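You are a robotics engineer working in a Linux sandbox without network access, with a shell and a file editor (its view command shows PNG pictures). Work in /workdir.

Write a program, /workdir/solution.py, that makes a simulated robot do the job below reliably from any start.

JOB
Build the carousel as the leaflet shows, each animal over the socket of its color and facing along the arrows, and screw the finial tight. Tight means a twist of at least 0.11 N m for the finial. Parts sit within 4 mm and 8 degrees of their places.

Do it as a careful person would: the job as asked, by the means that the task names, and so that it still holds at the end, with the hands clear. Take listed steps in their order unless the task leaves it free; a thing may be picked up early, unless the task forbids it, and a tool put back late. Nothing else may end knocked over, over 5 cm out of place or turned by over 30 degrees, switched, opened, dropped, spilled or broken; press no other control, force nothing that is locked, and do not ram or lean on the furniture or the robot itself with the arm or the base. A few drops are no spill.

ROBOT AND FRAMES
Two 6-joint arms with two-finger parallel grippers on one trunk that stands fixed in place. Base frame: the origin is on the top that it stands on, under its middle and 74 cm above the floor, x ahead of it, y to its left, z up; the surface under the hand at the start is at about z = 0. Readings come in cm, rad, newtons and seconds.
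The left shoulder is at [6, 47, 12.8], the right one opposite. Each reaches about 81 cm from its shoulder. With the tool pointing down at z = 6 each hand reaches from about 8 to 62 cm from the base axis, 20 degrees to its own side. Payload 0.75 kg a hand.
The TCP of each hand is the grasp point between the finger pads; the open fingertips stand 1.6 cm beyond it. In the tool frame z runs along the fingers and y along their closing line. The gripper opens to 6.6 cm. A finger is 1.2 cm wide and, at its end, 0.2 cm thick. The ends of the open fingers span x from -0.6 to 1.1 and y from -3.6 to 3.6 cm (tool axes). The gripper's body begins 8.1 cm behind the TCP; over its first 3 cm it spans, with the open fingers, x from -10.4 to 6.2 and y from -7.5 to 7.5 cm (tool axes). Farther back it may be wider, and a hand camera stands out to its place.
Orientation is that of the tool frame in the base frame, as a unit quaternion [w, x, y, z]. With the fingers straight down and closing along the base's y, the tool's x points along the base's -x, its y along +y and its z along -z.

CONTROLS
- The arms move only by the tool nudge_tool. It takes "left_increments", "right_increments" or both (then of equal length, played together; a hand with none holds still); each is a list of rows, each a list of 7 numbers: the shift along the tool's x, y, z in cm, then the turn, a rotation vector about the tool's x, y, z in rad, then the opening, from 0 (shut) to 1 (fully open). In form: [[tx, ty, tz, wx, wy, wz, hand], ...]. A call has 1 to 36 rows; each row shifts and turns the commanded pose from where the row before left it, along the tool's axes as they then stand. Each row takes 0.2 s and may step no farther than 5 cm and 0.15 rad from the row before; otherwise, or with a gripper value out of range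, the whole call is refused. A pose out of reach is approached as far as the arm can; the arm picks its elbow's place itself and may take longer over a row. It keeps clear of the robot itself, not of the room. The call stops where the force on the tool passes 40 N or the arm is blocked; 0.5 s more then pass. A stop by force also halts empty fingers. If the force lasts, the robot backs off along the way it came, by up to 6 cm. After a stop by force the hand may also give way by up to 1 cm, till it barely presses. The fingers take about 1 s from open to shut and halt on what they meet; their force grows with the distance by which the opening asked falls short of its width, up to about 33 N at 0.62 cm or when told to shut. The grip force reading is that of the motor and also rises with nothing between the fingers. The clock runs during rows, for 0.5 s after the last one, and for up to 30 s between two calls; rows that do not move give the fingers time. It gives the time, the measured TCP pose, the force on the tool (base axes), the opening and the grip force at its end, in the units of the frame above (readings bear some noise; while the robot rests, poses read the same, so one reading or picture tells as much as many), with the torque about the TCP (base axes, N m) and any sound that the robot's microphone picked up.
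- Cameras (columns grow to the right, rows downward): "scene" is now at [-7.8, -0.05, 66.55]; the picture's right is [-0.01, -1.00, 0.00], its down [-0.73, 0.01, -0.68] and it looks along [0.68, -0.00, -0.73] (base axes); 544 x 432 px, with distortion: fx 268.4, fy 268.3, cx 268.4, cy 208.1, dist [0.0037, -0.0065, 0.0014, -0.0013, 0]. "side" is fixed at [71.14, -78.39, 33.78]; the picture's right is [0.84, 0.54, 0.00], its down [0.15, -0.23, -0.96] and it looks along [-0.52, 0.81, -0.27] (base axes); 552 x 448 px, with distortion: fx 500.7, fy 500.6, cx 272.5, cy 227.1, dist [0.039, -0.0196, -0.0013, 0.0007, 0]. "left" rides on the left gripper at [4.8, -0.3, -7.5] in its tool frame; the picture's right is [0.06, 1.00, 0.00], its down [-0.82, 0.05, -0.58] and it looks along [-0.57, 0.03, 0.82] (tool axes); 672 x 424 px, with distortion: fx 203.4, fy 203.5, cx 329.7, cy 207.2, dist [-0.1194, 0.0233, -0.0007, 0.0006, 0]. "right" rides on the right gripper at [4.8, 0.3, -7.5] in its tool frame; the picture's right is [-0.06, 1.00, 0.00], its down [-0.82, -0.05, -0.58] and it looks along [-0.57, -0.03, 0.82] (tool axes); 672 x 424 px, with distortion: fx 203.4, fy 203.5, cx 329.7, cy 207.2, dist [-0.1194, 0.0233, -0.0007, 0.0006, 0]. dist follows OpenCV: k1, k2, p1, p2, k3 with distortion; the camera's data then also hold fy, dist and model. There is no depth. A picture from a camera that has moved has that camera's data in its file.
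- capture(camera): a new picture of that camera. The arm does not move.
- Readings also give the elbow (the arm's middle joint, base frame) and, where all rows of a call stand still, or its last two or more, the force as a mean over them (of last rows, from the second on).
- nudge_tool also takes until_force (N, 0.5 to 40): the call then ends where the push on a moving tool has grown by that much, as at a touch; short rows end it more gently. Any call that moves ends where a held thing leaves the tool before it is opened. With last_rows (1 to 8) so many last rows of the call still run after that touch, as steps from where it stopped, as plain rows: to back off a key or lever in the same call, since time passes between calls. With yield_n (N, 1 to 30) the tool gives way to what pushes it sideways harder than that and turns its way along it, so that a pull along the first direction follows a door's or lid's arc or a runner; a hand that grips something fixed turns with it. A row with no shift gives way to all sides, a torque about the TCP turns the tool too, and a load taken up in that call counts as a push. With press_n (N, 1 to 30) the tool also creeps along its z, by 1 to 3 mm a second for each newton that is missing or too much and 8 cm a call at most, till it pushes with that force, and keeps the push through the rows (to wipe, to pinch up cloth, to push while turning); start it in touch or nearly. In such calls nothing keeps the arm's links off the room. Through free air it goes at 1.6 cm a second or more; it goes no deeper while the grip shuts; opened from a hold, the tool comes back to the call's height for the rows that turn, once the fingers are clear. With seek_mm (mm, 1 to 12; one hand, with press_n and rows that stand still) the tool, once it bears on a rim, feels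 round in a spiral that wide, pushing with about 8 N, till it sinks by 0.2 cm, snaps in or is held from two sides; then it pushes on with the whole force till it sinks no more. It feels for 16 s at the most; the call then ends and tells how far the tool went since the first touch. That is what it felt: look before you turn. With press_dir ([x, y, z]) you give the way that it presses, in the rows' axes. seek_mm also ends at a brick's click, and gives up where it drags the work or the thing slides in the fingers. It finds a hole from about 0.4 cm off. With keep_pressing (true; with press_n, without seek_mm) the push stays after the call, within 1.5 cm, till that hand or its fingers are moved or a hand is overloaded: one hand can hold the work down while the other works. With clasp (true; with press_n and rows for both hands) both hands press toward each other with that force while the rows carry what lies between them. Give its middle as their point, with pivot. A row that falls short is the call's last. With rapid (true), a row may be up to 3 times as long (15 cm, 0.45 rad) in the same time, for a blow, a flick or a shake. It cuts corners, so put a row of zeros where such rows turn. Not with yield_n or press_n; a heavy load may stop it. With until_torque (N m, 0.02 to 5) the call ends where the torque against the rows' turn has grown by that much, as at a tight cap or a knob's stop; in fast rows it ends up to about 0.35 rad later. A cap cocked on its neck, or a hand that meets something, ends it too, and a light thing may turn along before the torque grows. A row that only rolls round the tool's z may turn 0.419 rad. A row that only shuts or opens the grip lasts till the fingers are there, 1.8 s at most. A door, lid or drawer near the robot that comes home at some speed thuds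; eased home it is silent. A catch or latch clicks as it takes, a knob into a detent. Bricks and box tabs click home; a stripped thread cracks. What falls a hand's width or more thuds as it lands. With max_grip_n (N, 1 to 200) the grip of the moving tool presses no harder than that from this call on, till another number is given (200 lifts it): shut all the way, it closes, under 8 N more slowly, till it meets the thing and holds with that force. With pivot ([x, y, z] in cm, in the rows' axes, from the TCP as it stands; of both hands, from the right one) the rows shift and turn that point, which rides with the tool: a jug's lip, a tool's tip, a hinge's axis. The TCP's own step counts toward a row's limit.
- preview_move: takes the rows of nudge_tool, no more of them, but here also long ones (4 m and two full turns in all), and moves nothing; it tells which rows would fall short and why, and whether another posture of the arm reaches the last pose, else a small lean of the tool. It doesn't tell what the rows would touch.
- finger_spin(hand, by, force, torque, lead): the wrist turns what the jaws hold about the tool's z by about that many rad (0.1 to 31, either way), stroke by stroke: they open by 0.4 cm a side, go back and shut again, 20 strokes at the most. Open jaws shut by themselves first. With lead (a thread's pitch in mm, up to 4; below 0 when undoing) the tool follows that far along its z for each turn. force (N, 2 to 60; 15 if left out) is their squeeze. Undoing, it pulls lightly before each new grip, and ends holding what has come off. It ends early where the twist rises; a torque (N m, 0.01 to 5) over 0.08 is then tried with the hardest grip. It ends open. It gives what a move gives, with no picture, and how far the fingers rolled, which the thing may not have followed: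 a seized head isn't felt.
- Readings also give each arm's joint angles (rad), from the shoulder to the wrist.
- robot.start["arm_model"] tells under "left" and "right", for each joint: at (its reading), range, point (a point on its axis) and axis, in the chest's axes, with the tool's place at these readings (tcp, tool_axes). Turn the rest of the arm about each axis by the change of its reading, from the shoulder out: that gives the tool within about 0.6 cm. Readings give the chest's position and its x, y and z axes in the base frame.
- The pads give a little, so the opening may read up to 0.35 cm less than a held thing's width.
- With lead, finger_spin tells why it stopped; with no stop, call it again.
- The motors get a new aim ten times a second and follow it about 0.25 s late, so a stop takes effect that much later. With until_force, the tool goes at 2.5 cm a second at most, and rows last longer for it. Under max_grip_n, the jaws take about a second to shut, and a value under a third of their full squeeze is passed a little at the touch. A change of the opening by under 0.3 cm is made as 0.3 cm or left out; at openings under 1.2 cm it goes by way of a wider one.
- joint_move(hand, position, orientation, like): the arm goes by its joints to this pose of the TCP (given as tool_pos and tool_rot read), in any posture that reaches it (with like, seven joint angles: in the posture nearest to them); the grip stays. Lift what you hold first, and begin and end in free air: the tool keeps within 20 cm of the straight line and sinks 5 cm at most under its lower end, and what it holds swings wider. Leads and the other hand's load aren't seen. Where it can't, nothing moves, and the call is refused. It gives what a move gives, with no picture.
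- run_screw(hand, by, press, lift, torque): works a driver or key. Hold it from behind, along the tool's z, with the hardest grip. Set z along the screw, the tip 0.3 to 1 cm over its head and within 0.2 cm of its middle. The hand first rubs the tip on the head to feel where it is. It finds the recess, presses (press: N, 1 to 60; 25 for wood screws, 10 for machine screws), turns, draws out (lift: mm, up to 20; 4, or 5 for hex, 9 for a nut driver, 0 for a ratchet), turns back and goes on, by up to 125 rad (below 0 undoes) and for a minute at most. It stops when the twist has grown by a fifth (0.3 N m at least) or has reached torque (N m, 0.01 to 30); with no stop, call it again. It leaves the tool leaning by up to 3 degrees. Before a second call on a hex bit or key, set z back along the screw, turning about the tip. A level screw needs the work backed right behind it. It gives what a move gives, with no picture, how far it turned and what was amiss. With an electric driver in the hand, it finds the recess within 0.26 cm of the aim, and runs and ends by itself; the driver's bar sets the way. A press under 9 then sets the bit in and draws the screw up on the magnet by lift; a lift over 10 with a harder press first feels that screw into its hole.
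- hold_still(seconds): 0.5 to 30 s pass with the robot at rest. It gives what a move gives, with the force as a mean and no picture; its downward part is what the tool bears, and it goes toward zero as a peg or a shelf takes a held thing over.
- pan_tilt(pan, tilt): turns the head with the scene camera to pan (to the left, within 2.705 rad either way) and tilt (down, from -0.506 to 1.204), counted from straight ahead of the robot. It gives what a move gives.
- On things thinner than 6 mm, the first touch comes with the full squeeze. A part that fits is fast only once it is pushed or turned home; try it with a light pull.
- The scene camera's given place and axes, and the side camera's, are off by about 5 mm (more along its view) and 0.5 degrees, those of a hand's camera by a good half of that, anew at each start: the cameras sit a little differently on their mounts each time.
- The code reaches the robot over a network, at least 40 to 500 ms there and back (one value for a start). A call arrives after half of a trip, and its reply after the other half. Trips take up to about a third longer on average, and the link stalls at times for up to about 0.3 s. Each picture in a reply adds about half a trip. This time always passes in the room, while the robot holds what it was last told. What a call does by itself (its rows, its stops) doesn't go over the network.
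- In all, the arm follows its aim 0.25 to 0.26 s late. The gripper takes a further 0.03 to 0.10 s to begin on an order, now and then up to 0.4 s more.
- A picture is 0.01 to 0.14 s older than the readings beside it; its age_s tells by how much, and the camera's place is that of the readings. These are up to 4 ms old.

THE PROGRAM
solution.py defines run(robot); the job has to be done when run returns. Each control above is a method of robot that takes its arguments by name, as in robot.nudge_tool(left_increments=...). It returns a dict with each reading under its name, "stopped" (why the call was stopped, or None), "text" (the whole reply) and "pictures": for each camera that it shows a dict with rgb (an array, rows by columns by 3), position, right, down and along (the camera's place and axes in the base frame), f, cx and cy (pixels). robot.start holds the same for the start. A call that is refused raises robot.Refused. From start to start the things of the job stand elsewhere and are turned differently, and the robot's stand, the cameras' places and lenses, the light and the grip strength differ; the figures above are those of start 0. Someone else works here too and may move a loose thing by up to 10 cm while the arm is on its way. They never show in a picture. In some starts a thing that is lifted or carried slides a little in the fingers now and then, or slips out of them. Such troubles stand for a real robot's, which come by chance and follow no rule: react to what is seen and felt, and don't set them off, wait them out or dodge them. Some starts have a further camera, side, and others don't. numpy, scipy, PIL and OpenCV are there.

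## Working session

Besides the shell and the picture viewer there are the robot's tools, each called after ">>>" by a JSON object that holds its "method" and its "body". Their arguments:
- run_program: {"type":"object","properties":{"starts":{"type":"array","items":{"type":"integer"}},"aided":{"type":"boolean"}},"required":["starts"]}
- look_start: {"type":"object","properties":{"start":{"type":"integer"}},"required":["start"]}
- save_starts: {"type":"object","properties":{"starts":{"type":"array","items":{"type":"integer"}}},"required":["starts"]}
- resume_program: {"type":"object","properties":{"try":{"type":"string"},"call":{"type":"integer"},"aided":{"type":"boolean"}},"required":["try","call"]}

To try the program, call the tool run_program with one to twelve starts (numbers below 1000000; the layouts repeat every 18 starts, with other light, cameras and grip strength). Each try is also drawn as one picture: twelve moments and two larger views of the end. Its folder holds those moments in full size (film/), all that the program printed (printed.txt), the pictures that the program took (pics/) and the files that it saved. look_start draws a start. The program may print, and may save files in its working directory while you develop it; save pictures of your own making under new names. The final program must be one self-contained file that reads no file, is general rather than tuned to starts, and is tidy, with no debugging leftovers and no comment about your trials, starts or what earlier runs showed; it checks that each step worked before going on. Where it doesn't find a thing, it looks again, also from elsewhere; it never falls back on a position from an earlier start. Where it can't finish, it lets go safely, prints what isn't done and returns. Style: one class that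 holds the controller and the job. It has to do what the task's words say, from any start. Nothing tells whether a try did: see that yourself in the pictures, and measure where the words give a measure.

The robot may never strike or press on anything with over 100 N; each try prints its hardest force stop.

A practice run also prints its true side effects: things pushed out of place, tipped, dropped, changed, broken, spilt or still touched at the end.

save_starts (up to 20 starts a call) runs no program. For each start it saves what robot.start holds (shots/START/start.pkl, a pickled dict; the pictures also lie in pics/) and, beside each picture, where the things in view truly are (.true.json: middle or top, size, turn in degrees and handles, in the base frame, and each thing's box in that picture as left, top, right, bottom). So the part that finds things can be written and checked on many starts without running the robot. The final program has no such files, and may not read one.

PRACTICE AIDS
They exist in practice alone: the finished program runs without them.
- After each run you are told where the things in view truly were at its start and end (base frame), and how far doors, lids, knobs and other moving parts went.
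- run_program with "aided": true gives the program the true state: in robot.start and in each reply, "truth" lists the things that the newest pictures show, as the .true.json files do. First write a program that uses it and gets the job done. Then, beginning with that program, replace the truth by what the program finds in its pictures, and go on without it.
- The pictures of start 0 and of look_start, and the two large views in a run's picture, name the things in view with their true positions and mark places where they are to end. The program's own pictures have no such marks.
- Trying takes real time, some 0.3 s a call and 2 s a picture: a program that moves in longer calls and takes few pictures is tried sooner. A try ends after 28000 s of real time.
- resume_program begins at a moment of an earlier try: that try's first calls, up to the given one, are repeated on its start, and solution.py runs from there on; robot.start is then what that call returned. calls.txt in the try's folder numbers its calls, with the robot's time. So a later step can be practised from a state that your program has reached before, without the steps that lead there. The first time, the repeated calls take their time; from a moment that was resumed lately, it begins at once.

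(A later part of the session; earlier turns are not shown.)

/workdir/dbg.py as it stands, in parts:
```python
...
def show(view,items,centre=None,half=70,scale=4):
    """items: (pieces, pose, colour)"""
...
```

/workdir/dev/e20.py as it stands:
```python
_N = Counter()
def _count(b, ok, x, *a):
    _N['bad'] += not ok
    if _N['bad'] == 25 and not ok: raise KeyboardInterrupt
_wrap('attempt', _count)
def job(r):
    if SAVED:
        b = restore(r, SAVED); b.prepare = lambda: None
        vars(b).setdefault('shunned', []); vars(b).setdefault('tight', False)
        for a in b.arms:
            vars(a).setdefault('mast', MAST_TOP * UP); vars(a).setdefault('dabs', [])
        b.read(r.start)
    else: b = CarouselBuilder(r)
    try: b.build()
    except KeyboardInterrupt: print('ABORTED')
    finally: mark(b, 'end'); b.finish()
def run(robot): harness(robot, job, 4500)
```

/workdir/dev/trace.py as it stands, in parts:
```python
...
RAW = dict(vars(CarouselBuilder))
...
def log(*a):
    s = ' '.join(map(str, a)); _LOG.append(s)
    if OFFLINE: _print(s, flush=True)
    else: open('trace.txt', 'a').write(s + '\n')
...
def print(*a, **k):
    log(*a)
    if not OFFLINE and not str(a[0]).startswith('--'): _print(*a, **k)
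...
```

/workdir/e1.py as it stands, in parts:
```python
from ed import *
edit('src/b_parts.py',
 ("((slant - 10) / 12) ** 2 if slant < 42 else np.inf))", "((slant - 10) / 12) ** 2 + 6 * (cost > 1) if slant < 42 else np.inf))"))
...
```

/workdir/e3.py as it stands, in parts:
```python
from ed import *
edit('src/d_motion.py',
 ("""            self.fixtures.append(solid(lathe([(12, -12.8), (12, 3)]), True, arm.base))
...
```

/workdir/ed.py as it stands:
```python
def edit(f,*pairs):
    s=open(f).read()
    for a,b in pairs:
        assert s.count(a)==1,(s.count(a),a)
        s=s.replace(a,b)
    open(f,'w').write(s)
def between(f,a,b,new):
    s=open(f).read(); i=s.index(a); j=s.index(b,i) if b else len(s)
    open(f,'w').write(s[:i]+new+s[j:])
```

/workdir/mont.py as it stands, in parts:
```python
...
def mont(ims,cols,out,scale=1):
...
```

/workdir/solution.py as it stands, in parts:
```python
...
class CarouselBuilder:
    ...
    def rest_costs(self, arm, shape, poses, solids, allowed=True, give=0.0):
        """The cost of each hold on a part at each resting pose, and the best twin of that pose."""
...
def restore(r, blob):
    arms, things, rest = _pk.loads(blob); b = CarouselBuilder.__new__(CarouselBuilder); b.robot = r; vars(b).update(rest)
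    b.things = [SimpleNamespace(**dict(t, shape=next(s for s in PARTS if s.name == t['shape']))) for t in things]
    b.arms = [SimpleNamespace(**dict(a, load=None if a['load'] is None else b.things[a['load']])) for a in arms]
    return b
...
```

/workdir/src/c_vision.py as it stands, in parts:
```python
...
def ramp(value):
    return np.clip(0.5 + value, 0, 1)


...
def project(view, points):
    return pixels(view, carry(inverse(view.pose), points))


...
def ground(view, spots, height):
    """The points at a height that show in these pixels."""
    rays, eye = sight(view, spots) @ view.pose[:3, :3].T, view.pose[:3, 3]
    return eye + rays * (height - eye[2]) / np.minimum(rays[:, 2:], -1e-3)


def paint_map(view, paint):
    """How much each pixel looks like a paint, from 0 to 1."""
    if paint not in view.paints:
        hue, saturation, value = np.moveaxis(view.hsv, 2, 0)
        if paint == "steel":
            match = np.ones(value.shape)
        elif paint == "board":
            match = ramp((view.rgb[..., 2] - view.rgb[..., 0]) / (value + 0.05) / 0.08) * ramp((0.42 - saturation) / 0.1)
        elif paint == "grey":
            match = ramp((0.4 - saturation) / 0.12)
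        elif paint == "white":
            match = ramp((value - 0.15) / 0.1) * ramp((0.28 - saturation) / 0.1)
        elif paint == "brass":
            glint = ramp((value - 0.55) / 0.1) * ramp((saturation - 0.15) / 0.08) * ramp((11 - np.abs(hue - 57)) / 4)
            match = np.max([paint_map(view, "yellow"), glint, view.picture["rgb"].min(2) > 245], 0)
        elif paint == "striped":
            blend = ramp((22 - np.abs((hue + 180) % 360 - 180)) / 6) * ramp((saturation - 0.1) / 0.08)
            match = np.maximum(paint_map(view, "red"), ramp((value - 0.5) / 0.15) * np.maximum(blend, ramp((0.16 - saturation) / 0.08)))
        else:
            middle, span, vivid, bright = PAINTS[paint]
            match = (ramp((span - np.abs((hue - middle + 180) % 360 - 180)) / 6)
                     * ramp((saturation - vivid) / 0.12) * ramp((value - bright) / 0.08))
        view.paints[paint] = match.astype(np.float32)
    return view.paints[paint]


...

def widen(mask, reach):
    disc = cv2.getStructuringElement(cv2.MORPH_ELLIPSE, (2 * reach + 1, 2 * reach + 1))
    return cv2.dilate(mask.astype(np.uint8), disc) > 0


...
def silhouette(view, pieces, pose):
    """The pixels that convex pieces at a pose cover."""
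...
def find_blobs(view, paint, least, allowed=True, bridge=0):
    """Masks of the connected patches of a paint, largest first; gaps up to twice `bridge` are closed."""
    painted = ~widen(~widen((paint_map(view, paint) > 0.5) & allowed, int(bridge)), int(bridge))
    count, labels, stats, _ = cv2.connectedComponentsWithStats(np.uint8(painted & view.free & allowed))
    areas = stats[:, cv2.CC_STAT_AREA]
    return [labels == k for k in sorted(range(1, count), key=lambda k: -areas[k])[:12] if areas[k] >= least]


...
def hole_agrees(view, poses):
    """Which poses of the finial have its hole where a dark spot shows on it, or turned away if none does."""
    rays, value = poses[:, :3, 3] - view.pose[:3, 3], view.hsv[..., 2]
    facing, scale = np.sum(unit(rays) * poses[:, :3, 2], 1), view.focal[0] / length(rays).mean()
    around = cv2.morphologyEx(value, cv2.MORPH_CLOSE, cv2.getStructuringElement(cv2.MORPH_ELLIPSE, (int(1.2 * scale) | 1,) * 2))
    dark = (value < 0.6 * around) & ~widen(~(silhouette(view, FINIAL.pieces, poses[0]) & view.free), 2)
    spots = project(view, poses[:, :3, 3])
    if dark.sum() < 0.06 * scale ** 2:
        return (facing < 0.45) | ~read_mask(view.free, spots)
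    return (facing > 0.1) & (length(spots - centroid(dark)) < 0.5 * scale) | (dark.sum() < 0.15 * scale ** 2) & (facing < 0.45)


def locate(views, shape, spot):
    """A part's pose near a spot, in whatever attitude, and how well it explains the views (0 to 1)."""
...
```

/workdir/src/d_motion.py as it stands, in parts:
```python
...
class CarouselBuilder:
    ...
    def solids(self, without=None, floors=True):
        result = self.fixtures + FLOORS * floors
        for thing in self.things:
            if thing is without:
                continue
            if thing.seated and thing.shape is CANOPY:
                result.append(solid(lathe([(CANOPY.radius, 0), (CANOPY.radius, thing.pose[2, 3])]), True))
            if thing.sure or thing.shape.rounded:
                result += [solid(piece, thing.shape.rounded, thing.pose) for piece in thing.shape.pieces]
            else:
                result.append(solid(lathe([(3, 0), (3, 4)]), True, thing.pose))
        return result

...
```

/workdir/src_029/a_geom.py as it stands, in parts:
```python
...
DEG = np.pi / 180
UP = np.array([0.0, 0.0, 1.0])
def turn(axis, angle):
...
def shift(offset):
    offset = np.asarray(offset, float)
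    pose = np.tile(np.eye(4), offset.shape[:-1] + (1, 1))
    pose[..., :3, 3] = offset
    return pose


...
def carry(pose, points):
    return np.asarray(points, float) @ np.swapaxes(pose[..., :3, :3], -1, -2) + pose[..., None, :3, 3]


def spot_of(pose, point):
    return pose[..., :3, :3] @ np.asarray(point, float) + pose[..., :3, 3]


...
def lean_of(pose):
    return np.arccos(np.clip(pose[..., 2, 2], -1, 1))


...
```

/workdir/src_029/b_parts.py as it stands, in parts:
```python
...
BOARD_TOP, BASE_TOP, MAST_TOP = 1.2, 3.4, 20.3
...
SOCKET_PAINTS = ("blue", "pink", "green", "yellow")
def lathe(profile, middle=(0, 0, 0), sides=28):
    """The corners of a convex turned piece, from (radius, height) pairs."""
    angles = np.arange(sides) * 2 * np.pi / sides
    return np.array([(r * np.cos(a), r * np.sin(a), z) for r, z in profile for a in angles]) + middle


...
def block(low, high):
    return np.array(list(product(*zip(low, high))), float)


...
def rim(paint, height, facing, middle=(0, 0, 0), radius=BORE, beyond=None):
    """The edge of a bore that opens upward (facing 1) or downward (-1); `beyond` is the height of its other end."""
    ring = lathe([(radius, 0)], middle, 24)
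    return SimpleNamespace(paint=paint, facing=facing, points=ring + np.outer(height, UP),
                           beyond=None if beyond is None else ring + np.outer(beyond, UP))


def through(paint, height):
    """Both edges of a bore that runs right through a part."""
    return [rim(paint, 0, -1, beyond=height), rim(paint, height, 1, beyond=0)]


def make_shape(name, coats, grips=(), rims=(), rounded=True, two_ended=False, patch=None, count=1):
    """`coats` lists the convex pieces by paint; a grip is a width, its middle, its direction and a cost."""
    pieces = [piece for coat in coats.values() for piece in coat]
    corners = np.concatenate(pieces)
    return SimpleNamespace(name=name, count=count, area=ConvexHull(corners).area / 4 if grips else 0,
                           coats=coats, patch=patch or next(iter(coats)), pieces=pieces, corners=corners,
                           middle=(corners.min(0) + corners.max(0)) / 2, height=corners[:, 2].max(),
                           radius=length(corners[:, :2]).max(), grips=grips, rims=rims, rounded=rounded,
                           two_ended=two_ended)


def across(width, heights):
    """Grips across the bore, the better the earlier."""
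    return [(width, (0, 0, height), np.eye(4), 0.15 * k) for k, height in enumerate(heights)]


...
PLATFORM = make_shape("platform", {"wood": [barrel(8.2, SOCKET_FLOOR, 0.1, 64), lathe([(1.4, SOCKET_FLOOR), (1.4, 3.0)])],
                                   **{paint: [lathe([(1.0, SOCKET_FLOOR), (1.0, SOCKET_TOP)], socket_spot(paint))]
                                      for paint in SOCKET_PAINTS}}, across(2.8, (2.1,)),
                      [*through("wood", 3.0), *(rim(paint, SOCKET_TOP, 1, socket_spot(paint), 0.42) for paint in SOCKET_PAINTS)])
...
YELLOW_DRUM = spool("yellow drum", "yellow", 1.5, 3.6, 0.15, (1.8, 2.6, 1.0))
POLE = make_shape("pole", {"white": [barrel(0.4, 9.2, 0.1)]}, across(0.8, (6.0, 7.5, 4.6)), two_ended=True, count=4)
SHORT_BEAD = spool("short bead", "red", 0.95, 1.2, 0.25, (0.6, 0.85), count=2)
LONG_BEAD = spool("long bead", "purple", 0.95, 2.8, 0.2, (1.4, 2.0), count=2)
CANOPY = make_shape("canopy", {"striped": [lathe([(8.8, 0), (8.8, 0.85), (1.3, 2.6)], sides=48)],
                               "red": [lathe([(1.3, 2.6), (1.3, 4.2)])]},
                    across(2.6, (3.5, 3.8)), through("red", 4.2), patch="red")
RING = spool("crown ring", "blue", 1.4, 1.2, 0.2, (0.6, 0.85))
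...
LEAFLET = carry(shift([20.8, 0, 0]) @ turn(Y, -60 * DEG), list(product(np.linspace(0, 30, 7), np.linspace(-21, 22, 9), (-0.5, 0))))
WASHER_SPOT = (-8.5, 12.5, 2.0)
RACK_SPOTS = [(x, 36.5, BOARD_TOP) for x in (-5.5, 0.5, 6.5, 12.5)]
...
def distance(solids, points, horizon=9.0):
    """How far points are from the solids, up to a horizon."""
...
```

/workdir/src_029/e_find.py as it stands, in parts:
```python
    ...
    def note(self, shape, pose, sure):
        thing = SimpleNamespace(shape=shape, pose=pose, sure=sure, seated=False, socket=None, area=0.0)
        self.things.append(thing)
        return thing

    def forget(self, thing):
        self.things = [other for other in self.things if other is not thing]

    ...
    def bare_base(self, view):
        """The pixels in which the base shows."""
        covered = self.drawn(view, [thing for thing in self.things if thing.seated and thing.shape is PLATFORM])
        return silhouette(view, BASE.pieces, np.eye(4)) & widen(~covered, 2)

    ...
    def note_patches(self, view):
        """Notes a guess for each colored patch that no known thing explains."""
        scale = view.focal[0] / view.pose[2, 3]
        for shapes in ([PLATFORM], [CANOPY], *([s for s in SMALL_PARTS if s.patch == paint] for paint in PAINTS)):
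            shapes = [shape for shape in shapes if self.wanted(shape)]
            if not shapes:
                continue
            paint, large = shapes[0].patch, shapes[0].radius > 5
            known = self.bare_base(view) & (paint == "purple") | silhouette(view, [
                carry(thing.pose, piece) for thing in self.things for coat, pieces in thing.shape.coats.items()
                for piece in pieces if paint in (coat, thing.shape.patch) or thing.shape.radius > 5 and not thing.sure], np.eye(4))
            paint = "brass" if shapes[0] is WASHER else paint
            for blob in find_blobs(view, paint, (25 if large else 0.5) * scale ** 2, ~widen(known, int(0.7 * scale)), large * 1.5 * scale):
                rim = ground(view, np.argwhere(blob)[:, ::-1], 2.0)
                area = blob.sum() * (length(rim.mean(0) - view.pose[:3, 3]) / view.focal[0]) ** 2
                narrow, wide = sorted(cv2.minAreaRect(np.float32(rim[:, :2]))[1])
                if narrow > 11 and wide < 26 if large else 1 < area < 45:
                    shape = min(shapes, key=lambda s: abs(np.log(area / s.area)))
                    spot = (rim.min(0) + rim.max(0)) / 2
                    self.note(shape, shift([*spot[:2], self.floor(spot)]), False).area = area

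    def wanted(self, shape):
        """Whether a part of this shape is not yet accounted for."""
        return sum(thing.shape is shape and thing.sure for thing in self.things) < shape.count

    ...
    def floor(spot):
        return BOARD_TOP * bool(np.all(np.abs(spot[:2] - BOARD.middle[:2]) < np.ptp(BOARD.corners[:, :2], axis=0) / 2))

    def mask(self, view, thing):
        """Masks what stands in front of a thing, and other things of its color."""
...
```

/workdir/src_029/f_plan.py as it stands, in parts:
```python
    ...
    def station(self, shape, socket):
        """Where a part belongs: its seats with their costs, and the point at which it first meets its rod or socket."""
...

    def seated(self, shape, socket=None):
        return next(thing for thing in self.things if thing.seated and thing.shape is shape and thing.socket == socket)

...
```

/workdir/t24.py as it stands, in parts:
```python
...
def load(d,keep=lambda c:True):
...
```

View /workdir/v/a.png

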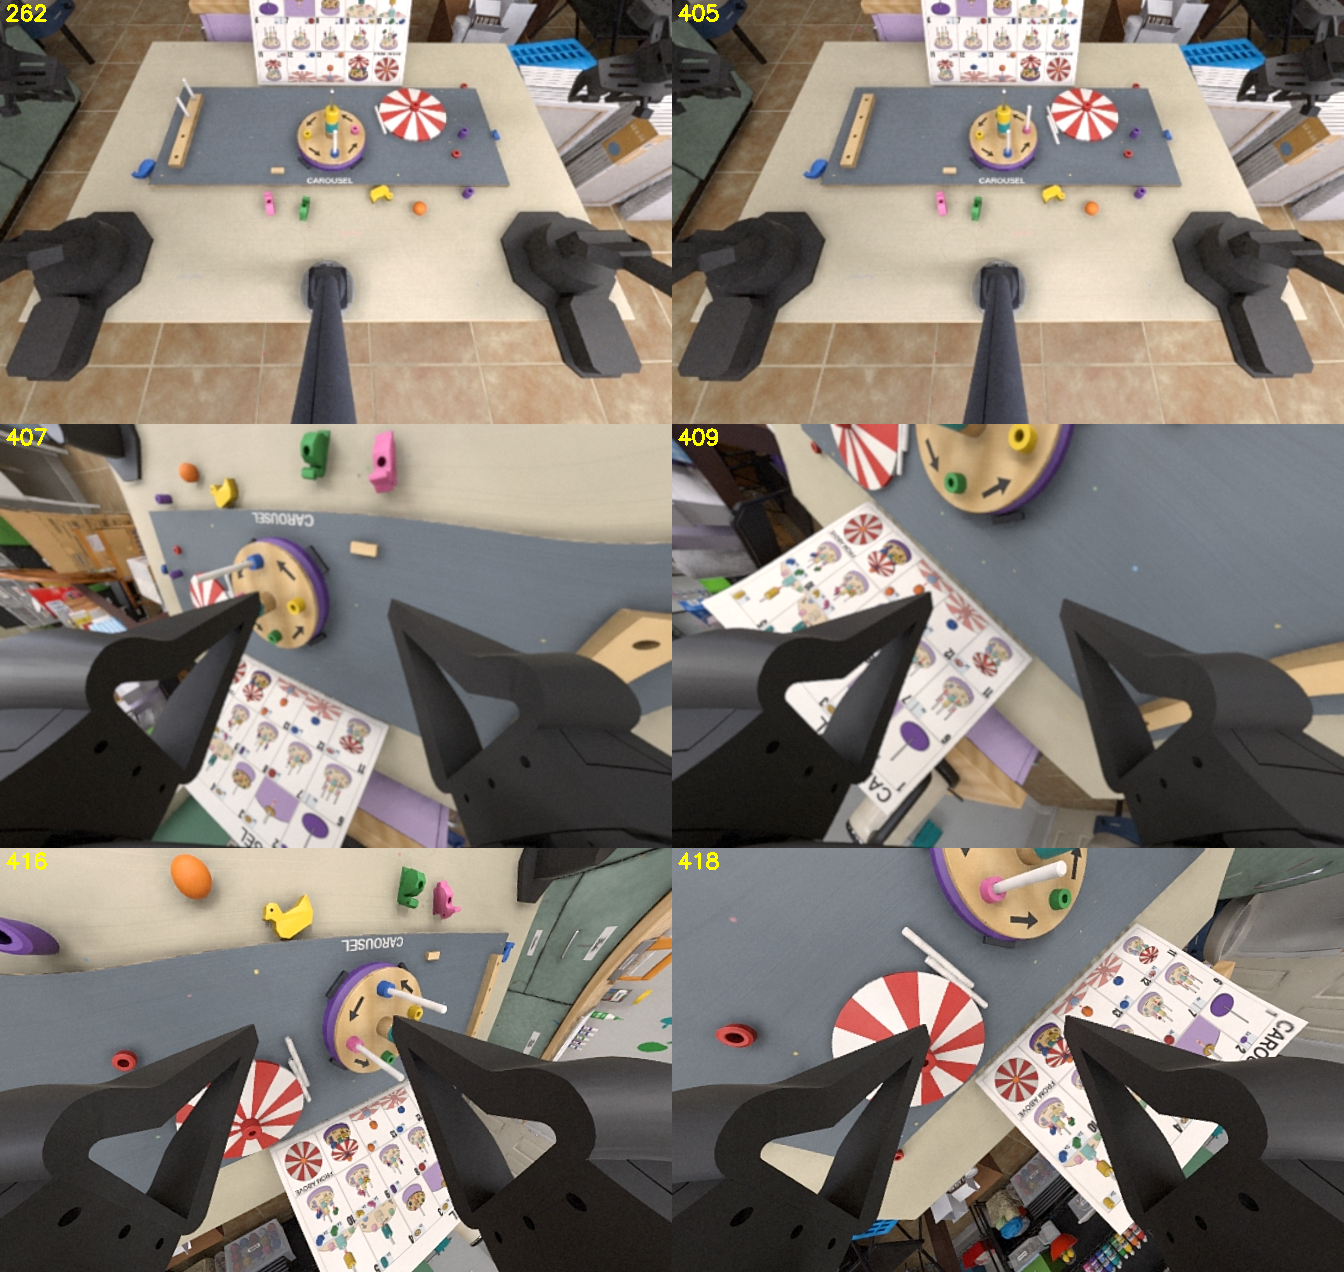

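```bash
cd /workdir && cat > t69.py <<'E'
from t24 import *; from solution import *; import time, solution as S
V=load('029_start24',lambda c:c==262); b=V[262].b; S.log=lambda *a:None
for t in b.things: print(t.shape.name,t.sure,t.seated,t.pose[:3,3].round(1))
rng=np.random.default_rng(0)
for k in range(14):
    while True:
        p=np.r_[rng.uniform(-20,14),rng.uniform(-32,32),0]; p[2]=b.floor(p)+0.4
        pose=shift(p)@turn(Z,rng.uniform(0,6.3))@turn(Y,np.pi/2)@shift([0,0,-4.6])
        if distance(b.solids(floors=False),carry(pose,POLE.corners)).min()>0.3: break
    t=b.note(POLE,pose,True); t0=time.time()
    try: m=RAW['plan'](b,t,b.station(POLE,SOCKET_PAINTS[1+k%3])); print(p.round(1),m.arm.name,'cost %.1f'%m.cost,'tilt %.0f'%(180-lean_of(m.hold)/DEG),m.rest is None,round(time.time()-t0,1))
    except Setback as e: print(p.round(1),e)
    b.forget(t)
E
timeout 500 python3 t69.py
```

```text
pole True True [-5.8 -1.1  4.6]
pole True False [ 6.5 36.5  1.2]
pole True False [12.5 36.5  1.2]
washer True True [0.  0.  3.4]
platform True True [-0.  -0.3  3.8]
canopy False False [  8.8 -21.4   1.2]
teal drum True True [0.  0.  6.8]
yellow drum True True [ 0.   0.  10.4]
rabbit True False [-16.6  13.5   0. ]
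finial False False [ 1.  -0.1  1.2]
whale True False [-8.2 43.   0.6]
long bead False False [  2.2 -34.    1.2]
long bead False False [-14.3 -31.2   0. ]
crown ring False False [  1.6 -42.1   0. ]
snail False False [-18.1   5.6   0. ]
duck False False [-14.6 -11.4   0. ]
finial False False [-18.2 -19.6   0. ]
short bead False False [ -4.1 -30.7   1.2]
short bead False False [ 19.2 -38.2   0. ]
[-19.4  20.    0.4] left cost 22.4 tilt 68 True 1.8
[ 0.6 14.7  1.6] left cost 21.1 tilt 75 True 1.4
[11.8 20.2  1.6] left cost 21.1 tilt 75 True 1.4
[-14.   23.2   0.4] left cost 22.4 tilt 68 True 1.1
[13.3 11.9  1.6] left cost 21.2 tilt 75 True 1.2
[-3.5 24.9  1.6] left cost 21.1 tilt 75 True 1.2
[-17.1  21.3   0.4] left cost 22.6 tilt 68 True 1.1
[-11.9  24.1   1.6] left cost 1.1 tilt 45 True 0.3
[ -8.6 -22.4   1.6] right cost 22.1 tilt 68 True 1.3
[ -6.2 -19.3   1.6] right cost 21.1 tilt 75 True 1.1
[ -0.3 -12.9   1.6] right cost 22.1 tilt 68 True 1.0
[-13.2  28.3   0.4] left cost 22.1 tilt 75 True 1.0
[-16.4   8.3   0.4] right cost 24.2 tilt 68 True 1.2
[-5.  29.1  1.6] left cost 21.1 tilt 75 True 1.0
```

```bash
cd /workdir && python3 - <<'E'
from ed import *
edit('src/b_parts.py',('''across(0.8, (6.0, 7.5, 4.6)), two_ended=True, count=4)''','''across(0.8, (6.0, 7.5, 4.6)),
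                  two_ended=True, patch="streak", count=4)'''))
edit('src/c_vision.py',('''        elif paint == "brass":
''','''        elif paint == "streak":  # white, narrow and brighter than its surroundings, but no stripe of the canopy
            scale = view.focal[0] / max(10, view.pose[2, 3])
            excess = cv2.morphologyEx(view.rgb.min(2), cv2.MORPH_TOPHAT, disc(1.2 * scale))
            match = ramp((excess - 0.1) / 0.06) * paint_map(view, "white") * ~close_gaps(paint_map(view, "red") > 0.5, 3 * scale)
        elif paint == "brass":
'''),
('''def widen(mask, reach):
    disc = cv2.getStructuringElement(cv2.MORPH_ELLIPSE, (2 * reach + 1, 2 * reach + 1))
    return cv2.dilate(mask.astype(np.uint8), disc) > 0
''','''def disc(radius):
    return cv2.getStructuringElement(cv2.MORPH_ELLIPSE, (2 * int(radius) + 1,) * 2)


def widen(mask, reach):
    return cv2.dilate(np.uint8(mask), disc(reach)) > 0


def close_gaps(mask, reach):
    return ~widen(~widen(mask, reach), reach)
'''),
('''~widen(~widen((paint_map(view, paint) > 0.5) & allowed, int(bridge)), int(bridge))''','''close_gaps((paint_map(view, paint) > 0.5) & allowed, bridge)'''),
('''cv2.getStructuringElement(cv2.MORPH_ELLIPSE, (int(1.2 * scale) | 1,) * 2))''','''disc(0.6 * scale))'''))
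edit('src/e_find.py',('''for shapes in ([PLATFORM], [CANOPY], *(''','''for shapes in ([PLATFORM], [CANOPY], [POLE], *('''),
('''            known = self.bare_base(view) & (paint == "purple") | silhouette(view, [
                carry(thing.pose, piece) for thing in self.things for coat, pieces in thing.shape.coats.items()
                for piece in pieces if paint in (coat, thing.shape.patch) or thing.shape.radius > 5 and not thing.sure], np.eye(4))
''','''            known = self.bare_base(view) & (paint == "purple") | silhouette(view, [
                carry(thing.pose, piece) for thing in self.things for coat, pieces in thing.shape.coats.items() for piece in pieces
                if paint in (coat, thing.shape.patch) or (coat, paint) == ("wood", "orange")
                or thing.shape.radius > 5 and not thing.sure and shapes[0] is not POLE], np.eye(4))
'''),
('''~widen(known, int(0.7 * scale))''','''~widen(known, 0.7 * scale)'''),
('''                if narrow > 11 and wide < 26 if large else 1 < area < 45:
''','''                if narrow > 11 and wide < 26 if large else 5 < wide < 16 and narrow < 3 if paint == "streak" else 1 < area < 45:
'''))
E
python3 build.py dev/e20.py; cat > t70.py <<'E'
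from t24 import *; from dbg import *; from solution import *; import solution as S,time
C=[int(c) for c in sys.argv[2].split(',')]
V=load(sys.argv[1],lambda c:c in C); ims=[]
for c in C:
    v=V[c]; b=v.b; b.things=[t for t in b.things if t.shape is not POLE or t.seated]; n=len(b.things); t0=time.time()
    table = carry(b.to_world, block((3, -54, 0), (63, 54, 0)))
    RAW['survey'](b,v,table if v.by=='head' else lathe([(16,0)],ground(v,[(336,150)],2)[0]))
    new=[t for t in b.things if t.shape is POLE and not t.sure]; print(c,[t.pose[:2,3].round(1) for t in new],round(time.time()-t0,2))
    im=show(v,[(POLE.pieces,t.pose,(0,255,0)) for t in new],None,scale=1); im[(paint_map(v,'streak')>0.5)&v.free]=(255,0,255)
    im=cv2.resize(im,(672,int(im.shape[0]*672/im.shape[1])))[-424:]; cv2.putText(im,str(c),(5,20),0,.7,(0,255,255),2); ims.append(im)
mont(ims,2,'v/a.png')
E
python3 t70.py 029_start24 262,405,273,275,416,418
```

```text
262 [array([-11.2,   0.1]), array([  7.4, -14. ]), array([10.9, 39.7]), array([17.8, 39.8]), array([-3.9, -4.1])] 0.09
405 [array([-11.2,   0.1]), array([-3.4, -6.4])] 0.09
273 [array([-10.9,  -0.5]), array([  6.3, -14. ]), array([-4.3, -4.7])] 0.12
275 [array([  6.9, -13.3])] 0.1
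416 [array([  4.6, -13.9]), array([-11. ,  -0.7])] 0.11
418 [array([  5.3, -13.2])] 0.11
```

View /workdir/v/a.png

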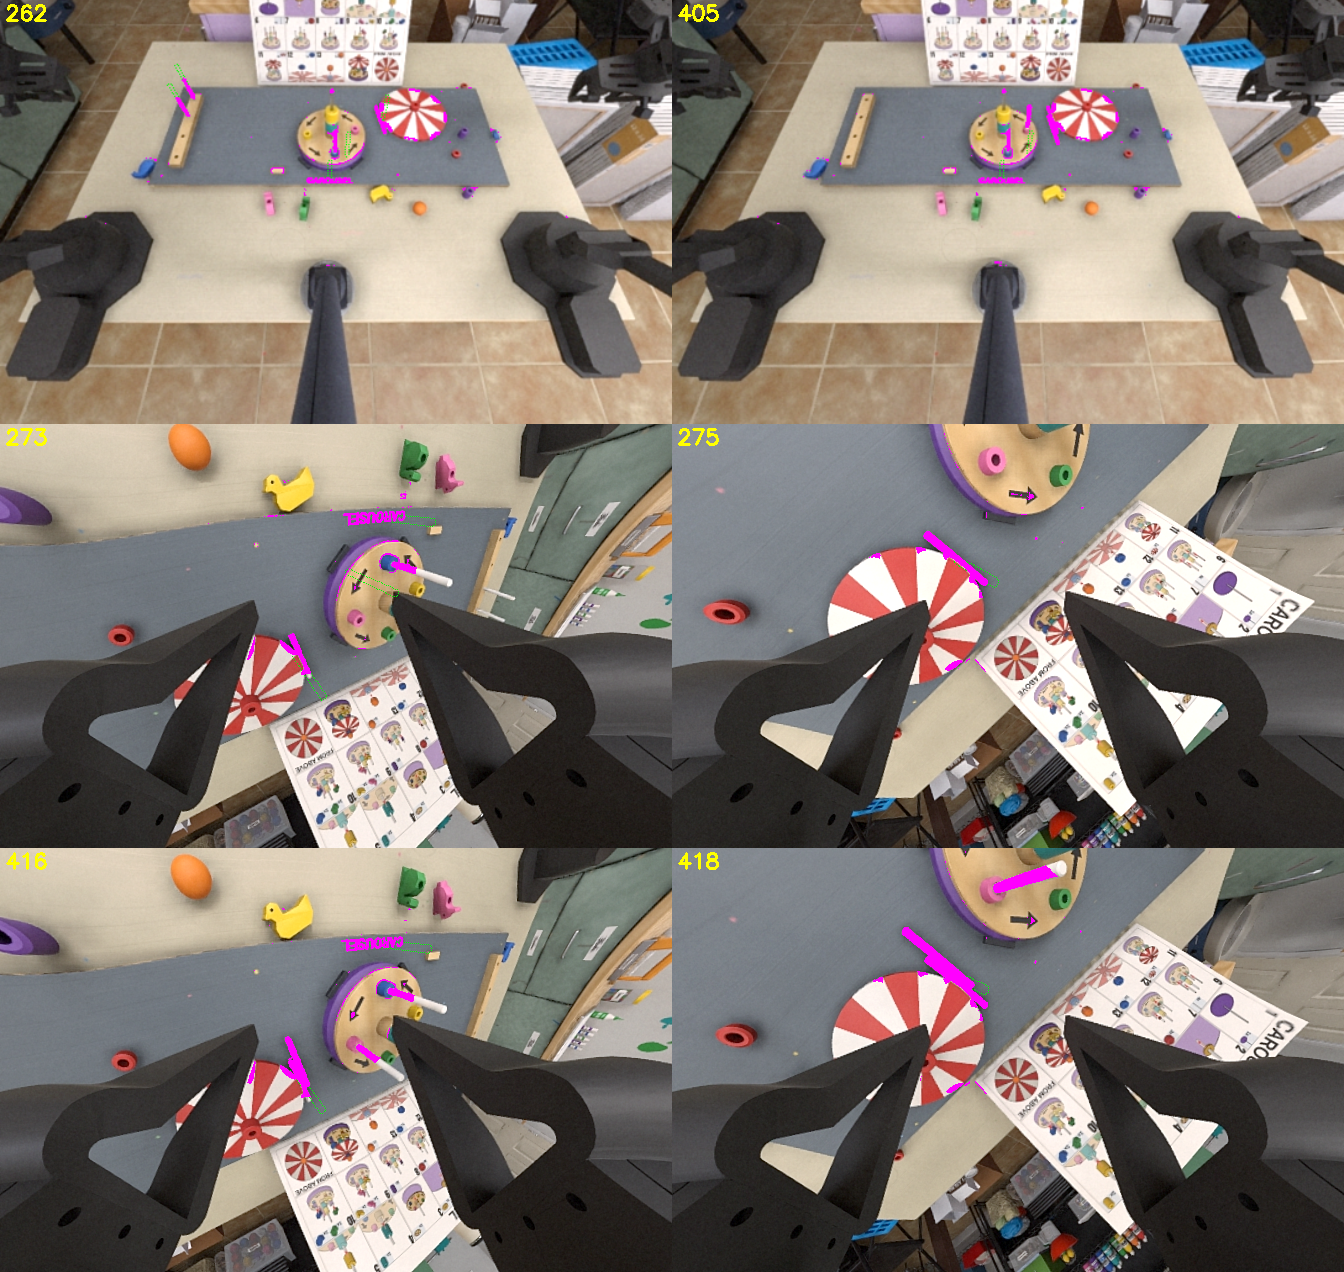

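```bash
cd /workdir && python3 - <<'E'
from ed import *
edit('src/c_vision.py',('''            scale = view.focal[0] / max(10, view.pose[2, 3])
            excess = cv2.morphologyEx(view.rgb.min(2), cv2.MORPH_TOPHAT, disc(1.2 * scale))
            match = ramp((excess - 0.1) / 0.06) * paint_map(view, "white") * ~close_gaps(paint_map(view, "red") > 0.5, 3 * scale)
''','''            scale = view.focal[0] / max(10, view.pose[2, 3])
            excess = cv2.morphologyEx(np.maximum(view.rgb.min(2), 0.4), cv2.MORPH_TOPHAT, disc(1.2 * scale))
            match = ramp((excess - 0.1) / 0.06) * paint_map(view, "white") * ~close_gaps(paint_map(view, "red") > 0.5, 4 * scale)
'''))
E
python3 build.py dev/e20.py; cat > t71.py <<'E'
from t24 import *; from dbg import *; from solution import *; import solution as S,time
T=[((273,275),(7,-14,2)),((275,277),(7,-14,2)),((416,418),(5,-14,2)),((273,416),(-11,0,2)),((264,273),(-11,0,2))]
ims=[]
for cs,spot in T:
    V=load('029_start24',lambda c:c in cs); b=V[cs[0]].b; t=b.note(POLE,shift(spot)@shift([0,0,-1]),False); t0=time.time()
    vs=[b.mask(V[c],t) for c in cs]; pose,sc=locate(vs,POLE,np.array(spot,float)); print(cs,sc,None if pose is None else (spot_of(pose,POLE.middle).round(2),lean_of(pose)/DEG),round(time.time()-t0,1))
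    for v in vs:
        c=project(v,[spot])[0]; v.rgb[(paint_map(v,'streak')>0.5)&v.free,1]*=0.6
        ims.append(show(v,[(POLE.pieces,pose,(0,255,0))] if pose is not None else [],c,60,2.5))
mont(ims,4,'v/a.png')
E
python3 t71.py
```

```text
(273, 275) 0.6861866713368063 (array([  6.97, -13.29,   1.84]), np.float64(87.71584343936209)) 0.2
(275, 277) 0.7393598295746953 (array([  6.96, -13.27,   1.76]), np.float64(90.73139050889648)) 0.2
(416, 418) 0.4503532533253656 (array([  3.12, -13.95,   4.41]), np.float64(57.572615256702534)) 0.2
(273, 416) 0.5106724327874067 (array([-11.86,  -7.49,  11.08]), np.float64(61.03567423978714)) 0.2
(264, 273) 0.5252196893699024 (array([-10.77,   0.84,   1.81]), np.float64(98.89623817759619)) 0.2
```

View /workdir/v/a.png

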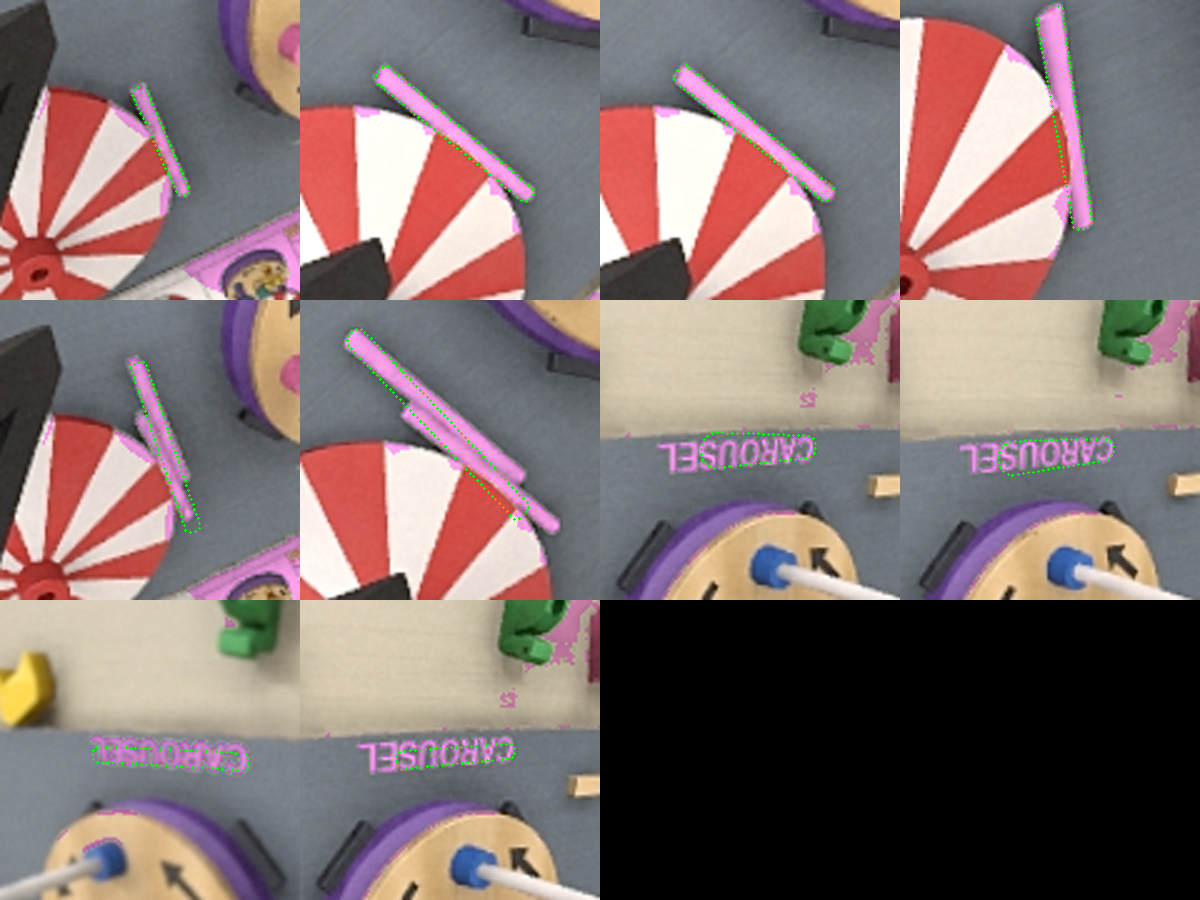

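```bash
cd /workdir && python3 - <<'E'
from ed import *
edit('src/b_parts.py',('''WASHER_SPOT =''','''LETTERING = block((-11.6, -5.5, BOARD_TOP), (-10.4, 5.5, BOARD_TOP))
WASHER_SPOT ='''))
between('src/e_find.py','''            known = self.bare_base(view) & (paint == "purple") | silhouette(view, [''','''            paint = "brass" if''','''            pieces = [carry(thing.pose, piece) for thing in self.things for coat, pieces in thing.shape.coats.items()
                      for piece in pieces if paint in (coat, thing.shape.patch) or (coat, paint) == ("wood", "orange")
                      or thing.shape.radius > 5 and not thing.sure and paint != "streak"]
            known = silhouette(view, pieces + [LETTERING] * (paint == "streak"), np.eye(4)) | self.bare_base(view) & (paint == "purple")
''')
E
python3 build.py dev/e20.py; python3 t70.py 029_start24 262,405,273,275,416,418; timeout 500 python3 t21.py 0 | tail -4; python3 build.py dev/e20.py 029_start24 257; grep -n "call 8[01]\|call 79\|call 78\|call 77" runs/029_start20/trace.txt
```

```text
262 [array([10.9, 39.7]), array([18. , 39.9]), array([  9.4, -13.1]), array([-4.8, -4.9])] 0.09
405 [] 0.09
273 [array([  6.4, -14. ])] 0.13
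275 [array([  6.9, -13.3])] 0.11
416 [array([  4.5, -14. ])] 0.12
418 [array([  5.3, -13.3])] 0.11
Setback: the finial is not tight on the ring
Setback: the finial is not tight on the ring
Not done: screwing the finial tight
2134 3697.8
15:-- platform None call 81 t 154.2
271:-- crown ring None call 780 t 1306.4
274:-- crown ring None call 789 t 1323.7
282:-- finial None call 818 t 1371.1
```

>>> {"method": "resume_program", "body": {"try": "029_start24", "call": 257, "aided": true}}

```text
start 24: the program ran to its end; ended at 555 s after 77 calls; force stops 0; side effects: none; picture: runs/030_start24/film.png
truly, at the start (base frame, cm): brass washer middle [26.0, 12.0, 2.2], turned -90.0 degrees; carousel platform middle [43.5, 21.5, 2.7], turned -70.0 degrees; column drum middle [49.1, 5.4, 3.0], turned -13.0 degrees; column drum middle [48.5, -0.6, 3.0], turned 0.0 degrees; striped canopy middle [43.5, -22.5, 3.3], turned -90.0 degrees; crown ring middle [36.8, -43.3, 1.3], turned 20.0 degrees; carousel pole middle [29.0, 36.0, 5.8], turned -90.0 degrees; short bead middle [30.6, -31.3, 1.8], turned -4.0 degrees; wooden duck middle [20.0, -12.2, 0.8], turned -64.0 degrees; carousel pole middle [35.0, 36.0, 5.8], turned -90.0 degrees; long bead middle [20.4, -31.9, 1.4], turned 81.0 degrees; wooden whale middle [26.9, 43.9, 0.8], turned -21.0 degrees; carousel pole middle [41.0, 36.0, 5.8], turned -90.0 degrees; short bead middle [54.7, -39.5, 0.6], turned 166.0 degrees; wooden rabbit middle [17.9, 13.0, 2.0], turned 12.0 degrees; carousel pole middle [47.0, 36.0, 5.8], turned -90.0 degrees
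truly, at the end (base frame, cm): brass washer middle [34.6, -0.8, 3.6], turned -5.0 degrees; carousel platform middle [34.5, -0.7, 5.3], turned -172.0 degrees; column drum middle [34.5, -0.8, 8.6], turned 39.0 degrees; column drum middle [34.5, -0.8, 12.2], turned 46.0 degrees; striped canopy middle [43.5, -22.5, 3.3], turned -90.0 degrees; crown ring middle [36.8, -43.3, 1.3], turned 18.0 degrees; carousel pole middle [28.7, -1.5, 9.2], turned -85.0 degrees; short bead middle [30.6, -31.3, 1.8], turned -4.0 degrees; wooden duck middle [20.0, -12.2, 0.8], turned -64.0 degrees; carousel pole middle [41.4, -13.7, 1.6], turned 101.0 degrees; long bead middle [20.4, -31.9, 1.4], turned 81.0 degrees; wooden whale middle [26.9, 43.9, 0.8], turned -21.0 degrees; carousel pole middle [41.0, 36.0, 5.8], turned -90.0 degrees; short bead middle [54.7, -39.5, 0.6], turned 166.0 degrees; wooden rabbit middle [17.9, 13.0, 2.0], turned 12.0 degrees; carousel pole middle [47.0, 36.0, 5.8], turned -90.0 degrees
Setback: no way to take the pole to its place
Setback: no way to take the pole to its place
Setback: no way to take the pole to its place
Setback: no way to take the pole to its place
Setback: no way to take the pole to its place
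Setback: no way to take the pole to its place
Setback: no way to take the pole to its place
Setback: no way to take the pole to its place
Setback: no way to take the pole to its place
Setback: no way to take the pole to its place
Setback: no way to take the pole to its place
Setback: no way to take the pole to its place
Setback: no way to take the pole to its place
Setback: no way to take the pole to its place
Setback: no way to take the pole to its place
Setback: no way to take the pole to its place
Setback: no way to take the pole to its place
Setback: no way to take the pole to its place
Setback: no way to take the pole to its place
Setback: no way to take the pole to its place
Not done: the pole at the pink socket
Not done: the pole at the green socket
Not done: the pole at the yellow socket
Not done: the short bead at the yellow socket
Not done: the short bead at the pink socket
Not done: the long bead at the green socket
Not done: the long bead at the blue socket
Not done: the rabbit at the pink socket
Not done: the duck at the yellow socket
Not done: the snail at the green socket
Not done: the whale at the blue socket
Not done: the canopy
Not done: the crown ring
Not done: the finial
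Not done: screwing the finial tight
calls 77 clock 554.7 cpu 31
```

```bash
cd /workdir && head -20 runs/030_start24/trace.txt; cat > t72.py <<'E'
import pickle,numpy as np, solution as S
from solution import *
M=pickle.load(open('runs/030_start24/marks.pkl','rb')); b=restore(None,M[max(M)])
for t in b.things: print(t.shape.name,t.sure,t.seated,t.pose[:3,3].round(1),round(lean_of(t.pose)/DEG))
t=[t for t in b.things if t.shape is POLE and lean_of(t.pose)>1][0]
sol=b.solids(t,floors=False)
for give in (0.5,0.8,1.2):
  for arm in b.arms:
    c=b.rest_costs(arm,POLE,t.pose[None],sol,give=give)[0][0]; print(give,arm.name,np.isfinite(c).sum(),c.min())
E
python3 t72.py
```

```text
-- pole pink call 257 t 438.6
  anchor 259  
 examine 265 pole -> None [9.3 -13.1 1.2] lean 0
 examine 271 pole -> None [-4.8 -4.9 1.2] lean 0
 examine 280 pole -> None [9.3 -13.1 1.2] lean 0
 examine 286 pole -> None [-5.0 -4.7 1.2] lean 0
 sweep 289
 sweep 291
 sweep 293
 sweep 295
 sweep 298
 examine 304 pole -> pole [2.4 -14.2 1.7] lean 90
 examine 308 canopy -> canopy [9.0 -22.1 1.2] lean 0
Setback: no way to take the pole to its place
-- pole pink call 309 t 518.2
Setback: no way to take the pole to its place
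-- pole pink call 311 t 520.5
Setback: no way to take the pole to its place
-- pole pink call 313 t 522.9
Setback: no way to take the pole to its place
pole True True [-5.8 -1.1  4.6] 0
pole True False [ 6.5 36.5  1.2] 0
pole True False [12.5 36.5  1.2] 0
washer True True [0.  0.  3.4] 0
platform True True [-0.  -0.3  3.8] 0
canopy True False [  9.  -22.1   1.2] 0
teal drum True True [0.  0.  6.8] 0
yellow drum True True [ 0.   0.  10.4] 0
rabbit True False [-16.6  13.5   0. ] 0
finial False False [ 1.  -0.1  1.2] 0
whale True False [-8.2 43.   0.6] 90
pole True False [  2.4 -14.2   1.7] 90
duck False False [-2.4 -5.5  1.2] 0
long bead False False [  2.3 -34.1   1.2] 0
long bead False False [-14.3 -31.2   0. ] 0
crown ring False False [  1.7 -42.1   0. ] 0
snail False False [-18.1   5.7   0. ] 0
duck False False [-14.6 -11.4   0. ] 0
finial False False [-18.2 -19.6   0. ] 0
short bead False False [ -4.1 -30.7   1.2] 0
short bead False False [ 19.3 -38.2   0. ] 0
0.5 left 0 inf
0.5 right 0 inf
0.8 left 0 inf
0.8 right 26 62.20073160144774
1.2 left 0 inf
1.2 right 88 61.62877378783585
```

```bash
cd /workdir && cat > t71.py <<'E'
from t24 import *; from dbg import *; from solution import *; import solution as S,time
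T=[((261,263),(9.3,-13.1,5.8)),((261,263,265),(9.3,-13.1,5.8)),((276,278,280),(9.3,-13.1,5.8))]
ims=[]; V0=load('030_start24'); print([(c,v.by) for c,v in V0.items()][:30])
for cs,spot in T[1:]:
    V=load('030_start24',lambda c:c in cs); b=V[cs[0]].b; t=next(t for t in b.things if t.shape is POLE and not t.sure and t.pose[1,3]<-10); t0=time.time()
    vs=[b.mask(V[c],t) for c in cs]; pose,sc=locate(vs,POLE,np.array(spot,float)); print(cs,sc,None if pose is None else (spot_of(pose,POLE.middle).round(2),lean_of(pose)/DEG),round(time.time()-t0,1))
    for v in vs:
        c=project(v,[spot])[0]; v.rgb[(paint_map(v,'streak')>0.5)&v.free,1]*=0.6
        ims.append(show(v,[(POLE.pieces,pose,(0,255,0))] if pose is not None else [],c,130,1.3))
mont(ims,3,'v/a.png')
E
python3 t71.py
```

```text
[(258, 'head'), (261, 'views_of'), (263, 'views_of'), (265, 'views_of'), (267, 'views_of'), (269, 'views_of'), (271, 'views_of'), (274, 'head'), (276, 'views_of'), (278, 'views_of'), (280, 'views_of'), (282, 'views_of'), (284, 'views_of'), (286, 'views_of'), (289, 'views_of'), (291, 'views_of'), (293, 'views_of'), (295, 'views_of'), (298, 'views_of'), (300, 'views_of'), (302, 'views_of'), (304, 'views_of'), (306, 'views_of'), (308, 'views_of'), (310, 'head'), (312, 'head'), (314, 'head'), (316, 'head'), (318, 'head'), (319, 'head')]
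(261, 263, 265) 0.0 None 0.3
(276, 278, 280) 0.0 None 0.3
```

```bash
cd /workdir && python3 - <<'E'
from ed import *
between('src/e_find.py','''                narrow, wide = sorted(''','''    def wanted(''','''                (x, y), sides, angle = cv2.minAreaRect(np.float32(rim[:, :2]))
                (narrow, wide), pose = sorted(sides), shift([x, y, self.floor(np.array([x, y]))])
                if paint == "streak":
                    if 5 < wide < 16 and narrow < 3:
                        lying = turn(Z, (angle + 90 * (sides[1] > sides[0])) * DEG) @ turn(Y, np.pi / 2)
                        self.note(POLE, pose @ shift(POLE.radius * UP) @ lying @ shift(-POLE.middle), False)
                elif narrow > 11 and wide < 26 if large else 1 < area < 45:
                    self.note(min(shapes, key=lambda s: abs(np.log(area / s.area))), pose, False)

''')
edit('src/e_find.py',(', socket=None, area=0.0)',', socket=None)'))
edit('src/d_motion.py',('''for piece in thing.shape.pieces]
            else:''','''for piece in thing.shape.bounds]
            else:'''))
edit('src/b_parts.py',('patch=None, count=1):','patch=None, count=1, bounds=None):'),
('''    """`coats` lists the convex pieces by paint; a grip is a width, its middle, its direction and a cost."""''',
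'''    """`coats` lists the convex pieces by paint, `bounds` those to keep clear of.

    A grip is a width, its middle, its direction and a cost.
    """'''),
('''                           two_ended=two_ended)''','''                           two_ended=two_ended, bounds=bounds or pieces)'''),
('''through("red", 4.2), patch="red")''','''through("red", 4.2), patch="red",
                    bounds=[lathe([(radius, 0), (radius, top)]) for radius, top in ((8.8, 1.3), (7, 1.9), (4.4, 2.6), (1.3, 4.2))])'''))
E
grep -n "\.area" src/*.py; python3 build.py dev/e20.py; python3 t70.py 029_start24 262,273,275; python3 t72.py | tail -6
```

```text
src/b_parts.py:53:    return SimpleNamespace(name=name, count=count, area=ConvexHull(corners).area / 4 if grips else 0,
src/e_find.py:104:                    self.note(min(shapes, key=lambda s: abs(np.log(area / s.area))), pose, False)
262 [array([ 7.2, 37. ]), array([14.1, 37.4]), array([ 14. , -13.4]), array([-2.4, -8.8])] 0.12
273 [array([  2.1, -15. ])] 0.15
275 [array([  2.5, -14.5])] 0.14
0.5 left 0 inf
0.5 right 0 inf
0.8 left 0 inf
0.8 right 46 54.62469014533628
1.2 left 0 inf
1.2 right 123 54.62469014533628
```

```bash
cd /workdir && sed -i 's/across(0.8, (6.0, 7.5, 4.6))/across(0.8, (6.0, 7.5, 4.6, 8.4))/' src/b_parts.py && python3 build.py dev/e20.py && python3 t72.py | tail -6 && python3 build.py dev/e20.py 029_start24 257
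```

```text
0.5 left 0 inf
0.5 right 18 47.21611511670437
0.8 left 0 inf
0.8 right 72 47.21611511670437
1.2 left 0 inf
1.2 right 164 47.21611511670437
```

>>> {"method": "resume_program", "body": {"try": "029_start24", "call": 257, "aided": true}}

```text
start 24: the program ran to its end; ended at 1543 s after 724 calls; force stops 0; side effects: none; picture: runs/031_start24/film.png
truly, at the start (base frame, cm): brass washer middle [26.0, 12.0, 2.2], turned -90.0 degrees; carousel platform middle [43.5, 21.5, 2.7], turned -70.0 degrees; column drum middle [49.1, 5.4, 3.0], turned -13.0 degrees; column drum middle [48.5, -0.6, 3.0], turned 0.0 degrees; striped canopy middle [43.5, -22.5, 3.3], turned -90.0 degrees; crown ring middle [36.8, -43.3, 1.3], turned 20.0 degrees; carousel pole middle [29.0, 36.0, 5.8], turned -90.0 degrees; short bead middle [30.6, -31.3, 1.8], turned -4.0 degrees; wooden duck middle [20.0, -12.2, 0.8], turned -64.0 degrees; carousel pole middle [35.0, 36.0, 5.8], turned -90.0 degrees; long bead middle [20.4, -31.9, 1.4], turned 81.0 degrees; wooden whale middle [26.9, 43.9, 0.8], turned -21.0 degrees; carousel pole middle [41.0, 36.0, 5.8], turned -90.0 degrees; short bead middle [54.7, -39.5, 0.6], turned 166.0 degrees; wooden rabbit middle [17.9, 13.0, 2.0], turned 12.0 degrees; carousel pole middle [47.0, 36.0, 5.8], turned -90.0 degrees
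truly, at the end (base frame, cm): carousel platform middle [34.4, -0.7, 5.3], turned 141.0 degrees; column drum middle [34.4, -0.7, 8.6], turned -8.0 degrees; column drum middle [34.4, -0.7, 12.2], turned -2.0 degrees; striped canopy middle [34.4, -0.7, 16.1], turned 171.0 degrees; crown ring middle [34.4, -0.6, 18.8], turned 123.0 degrees; carousel pole middle [29.9, 2.9, 9.2], turned -131.0 degrees; short bead middle [38.0, 3.7, 6.6], turned 22.0 degrees; wooden duck middle [38.0, 3.7, 9.1], turned 141.0 degrees; carousel pole middle [30.8, -5.2, 9.2], turned -25.0 degrees; long bead middle [29.9, 2.9, 7.4], turned -123.0 degrees; wooden whale middle [29.9, 2.8, 10.4], turned -128.0 degrees; carousel pole middle [39.0, -4.4, 9.2], turned -142.0 degrees; short bead middle [30.8, -5.3, 6.6], turned 15.0 degrees; wooden rabbit middle [30.8, -5.1, 9.2], turned -40.0 degrees; carousel pole middle [38.1, 3.8, 9.2], turned 101.0 degrees; long bead middle [38.9, -4.3, 7.4], turned 90.0 degrees
The carousel is built, and the finial is tight.
calls 724 clock 1542.5 cpu 42
```

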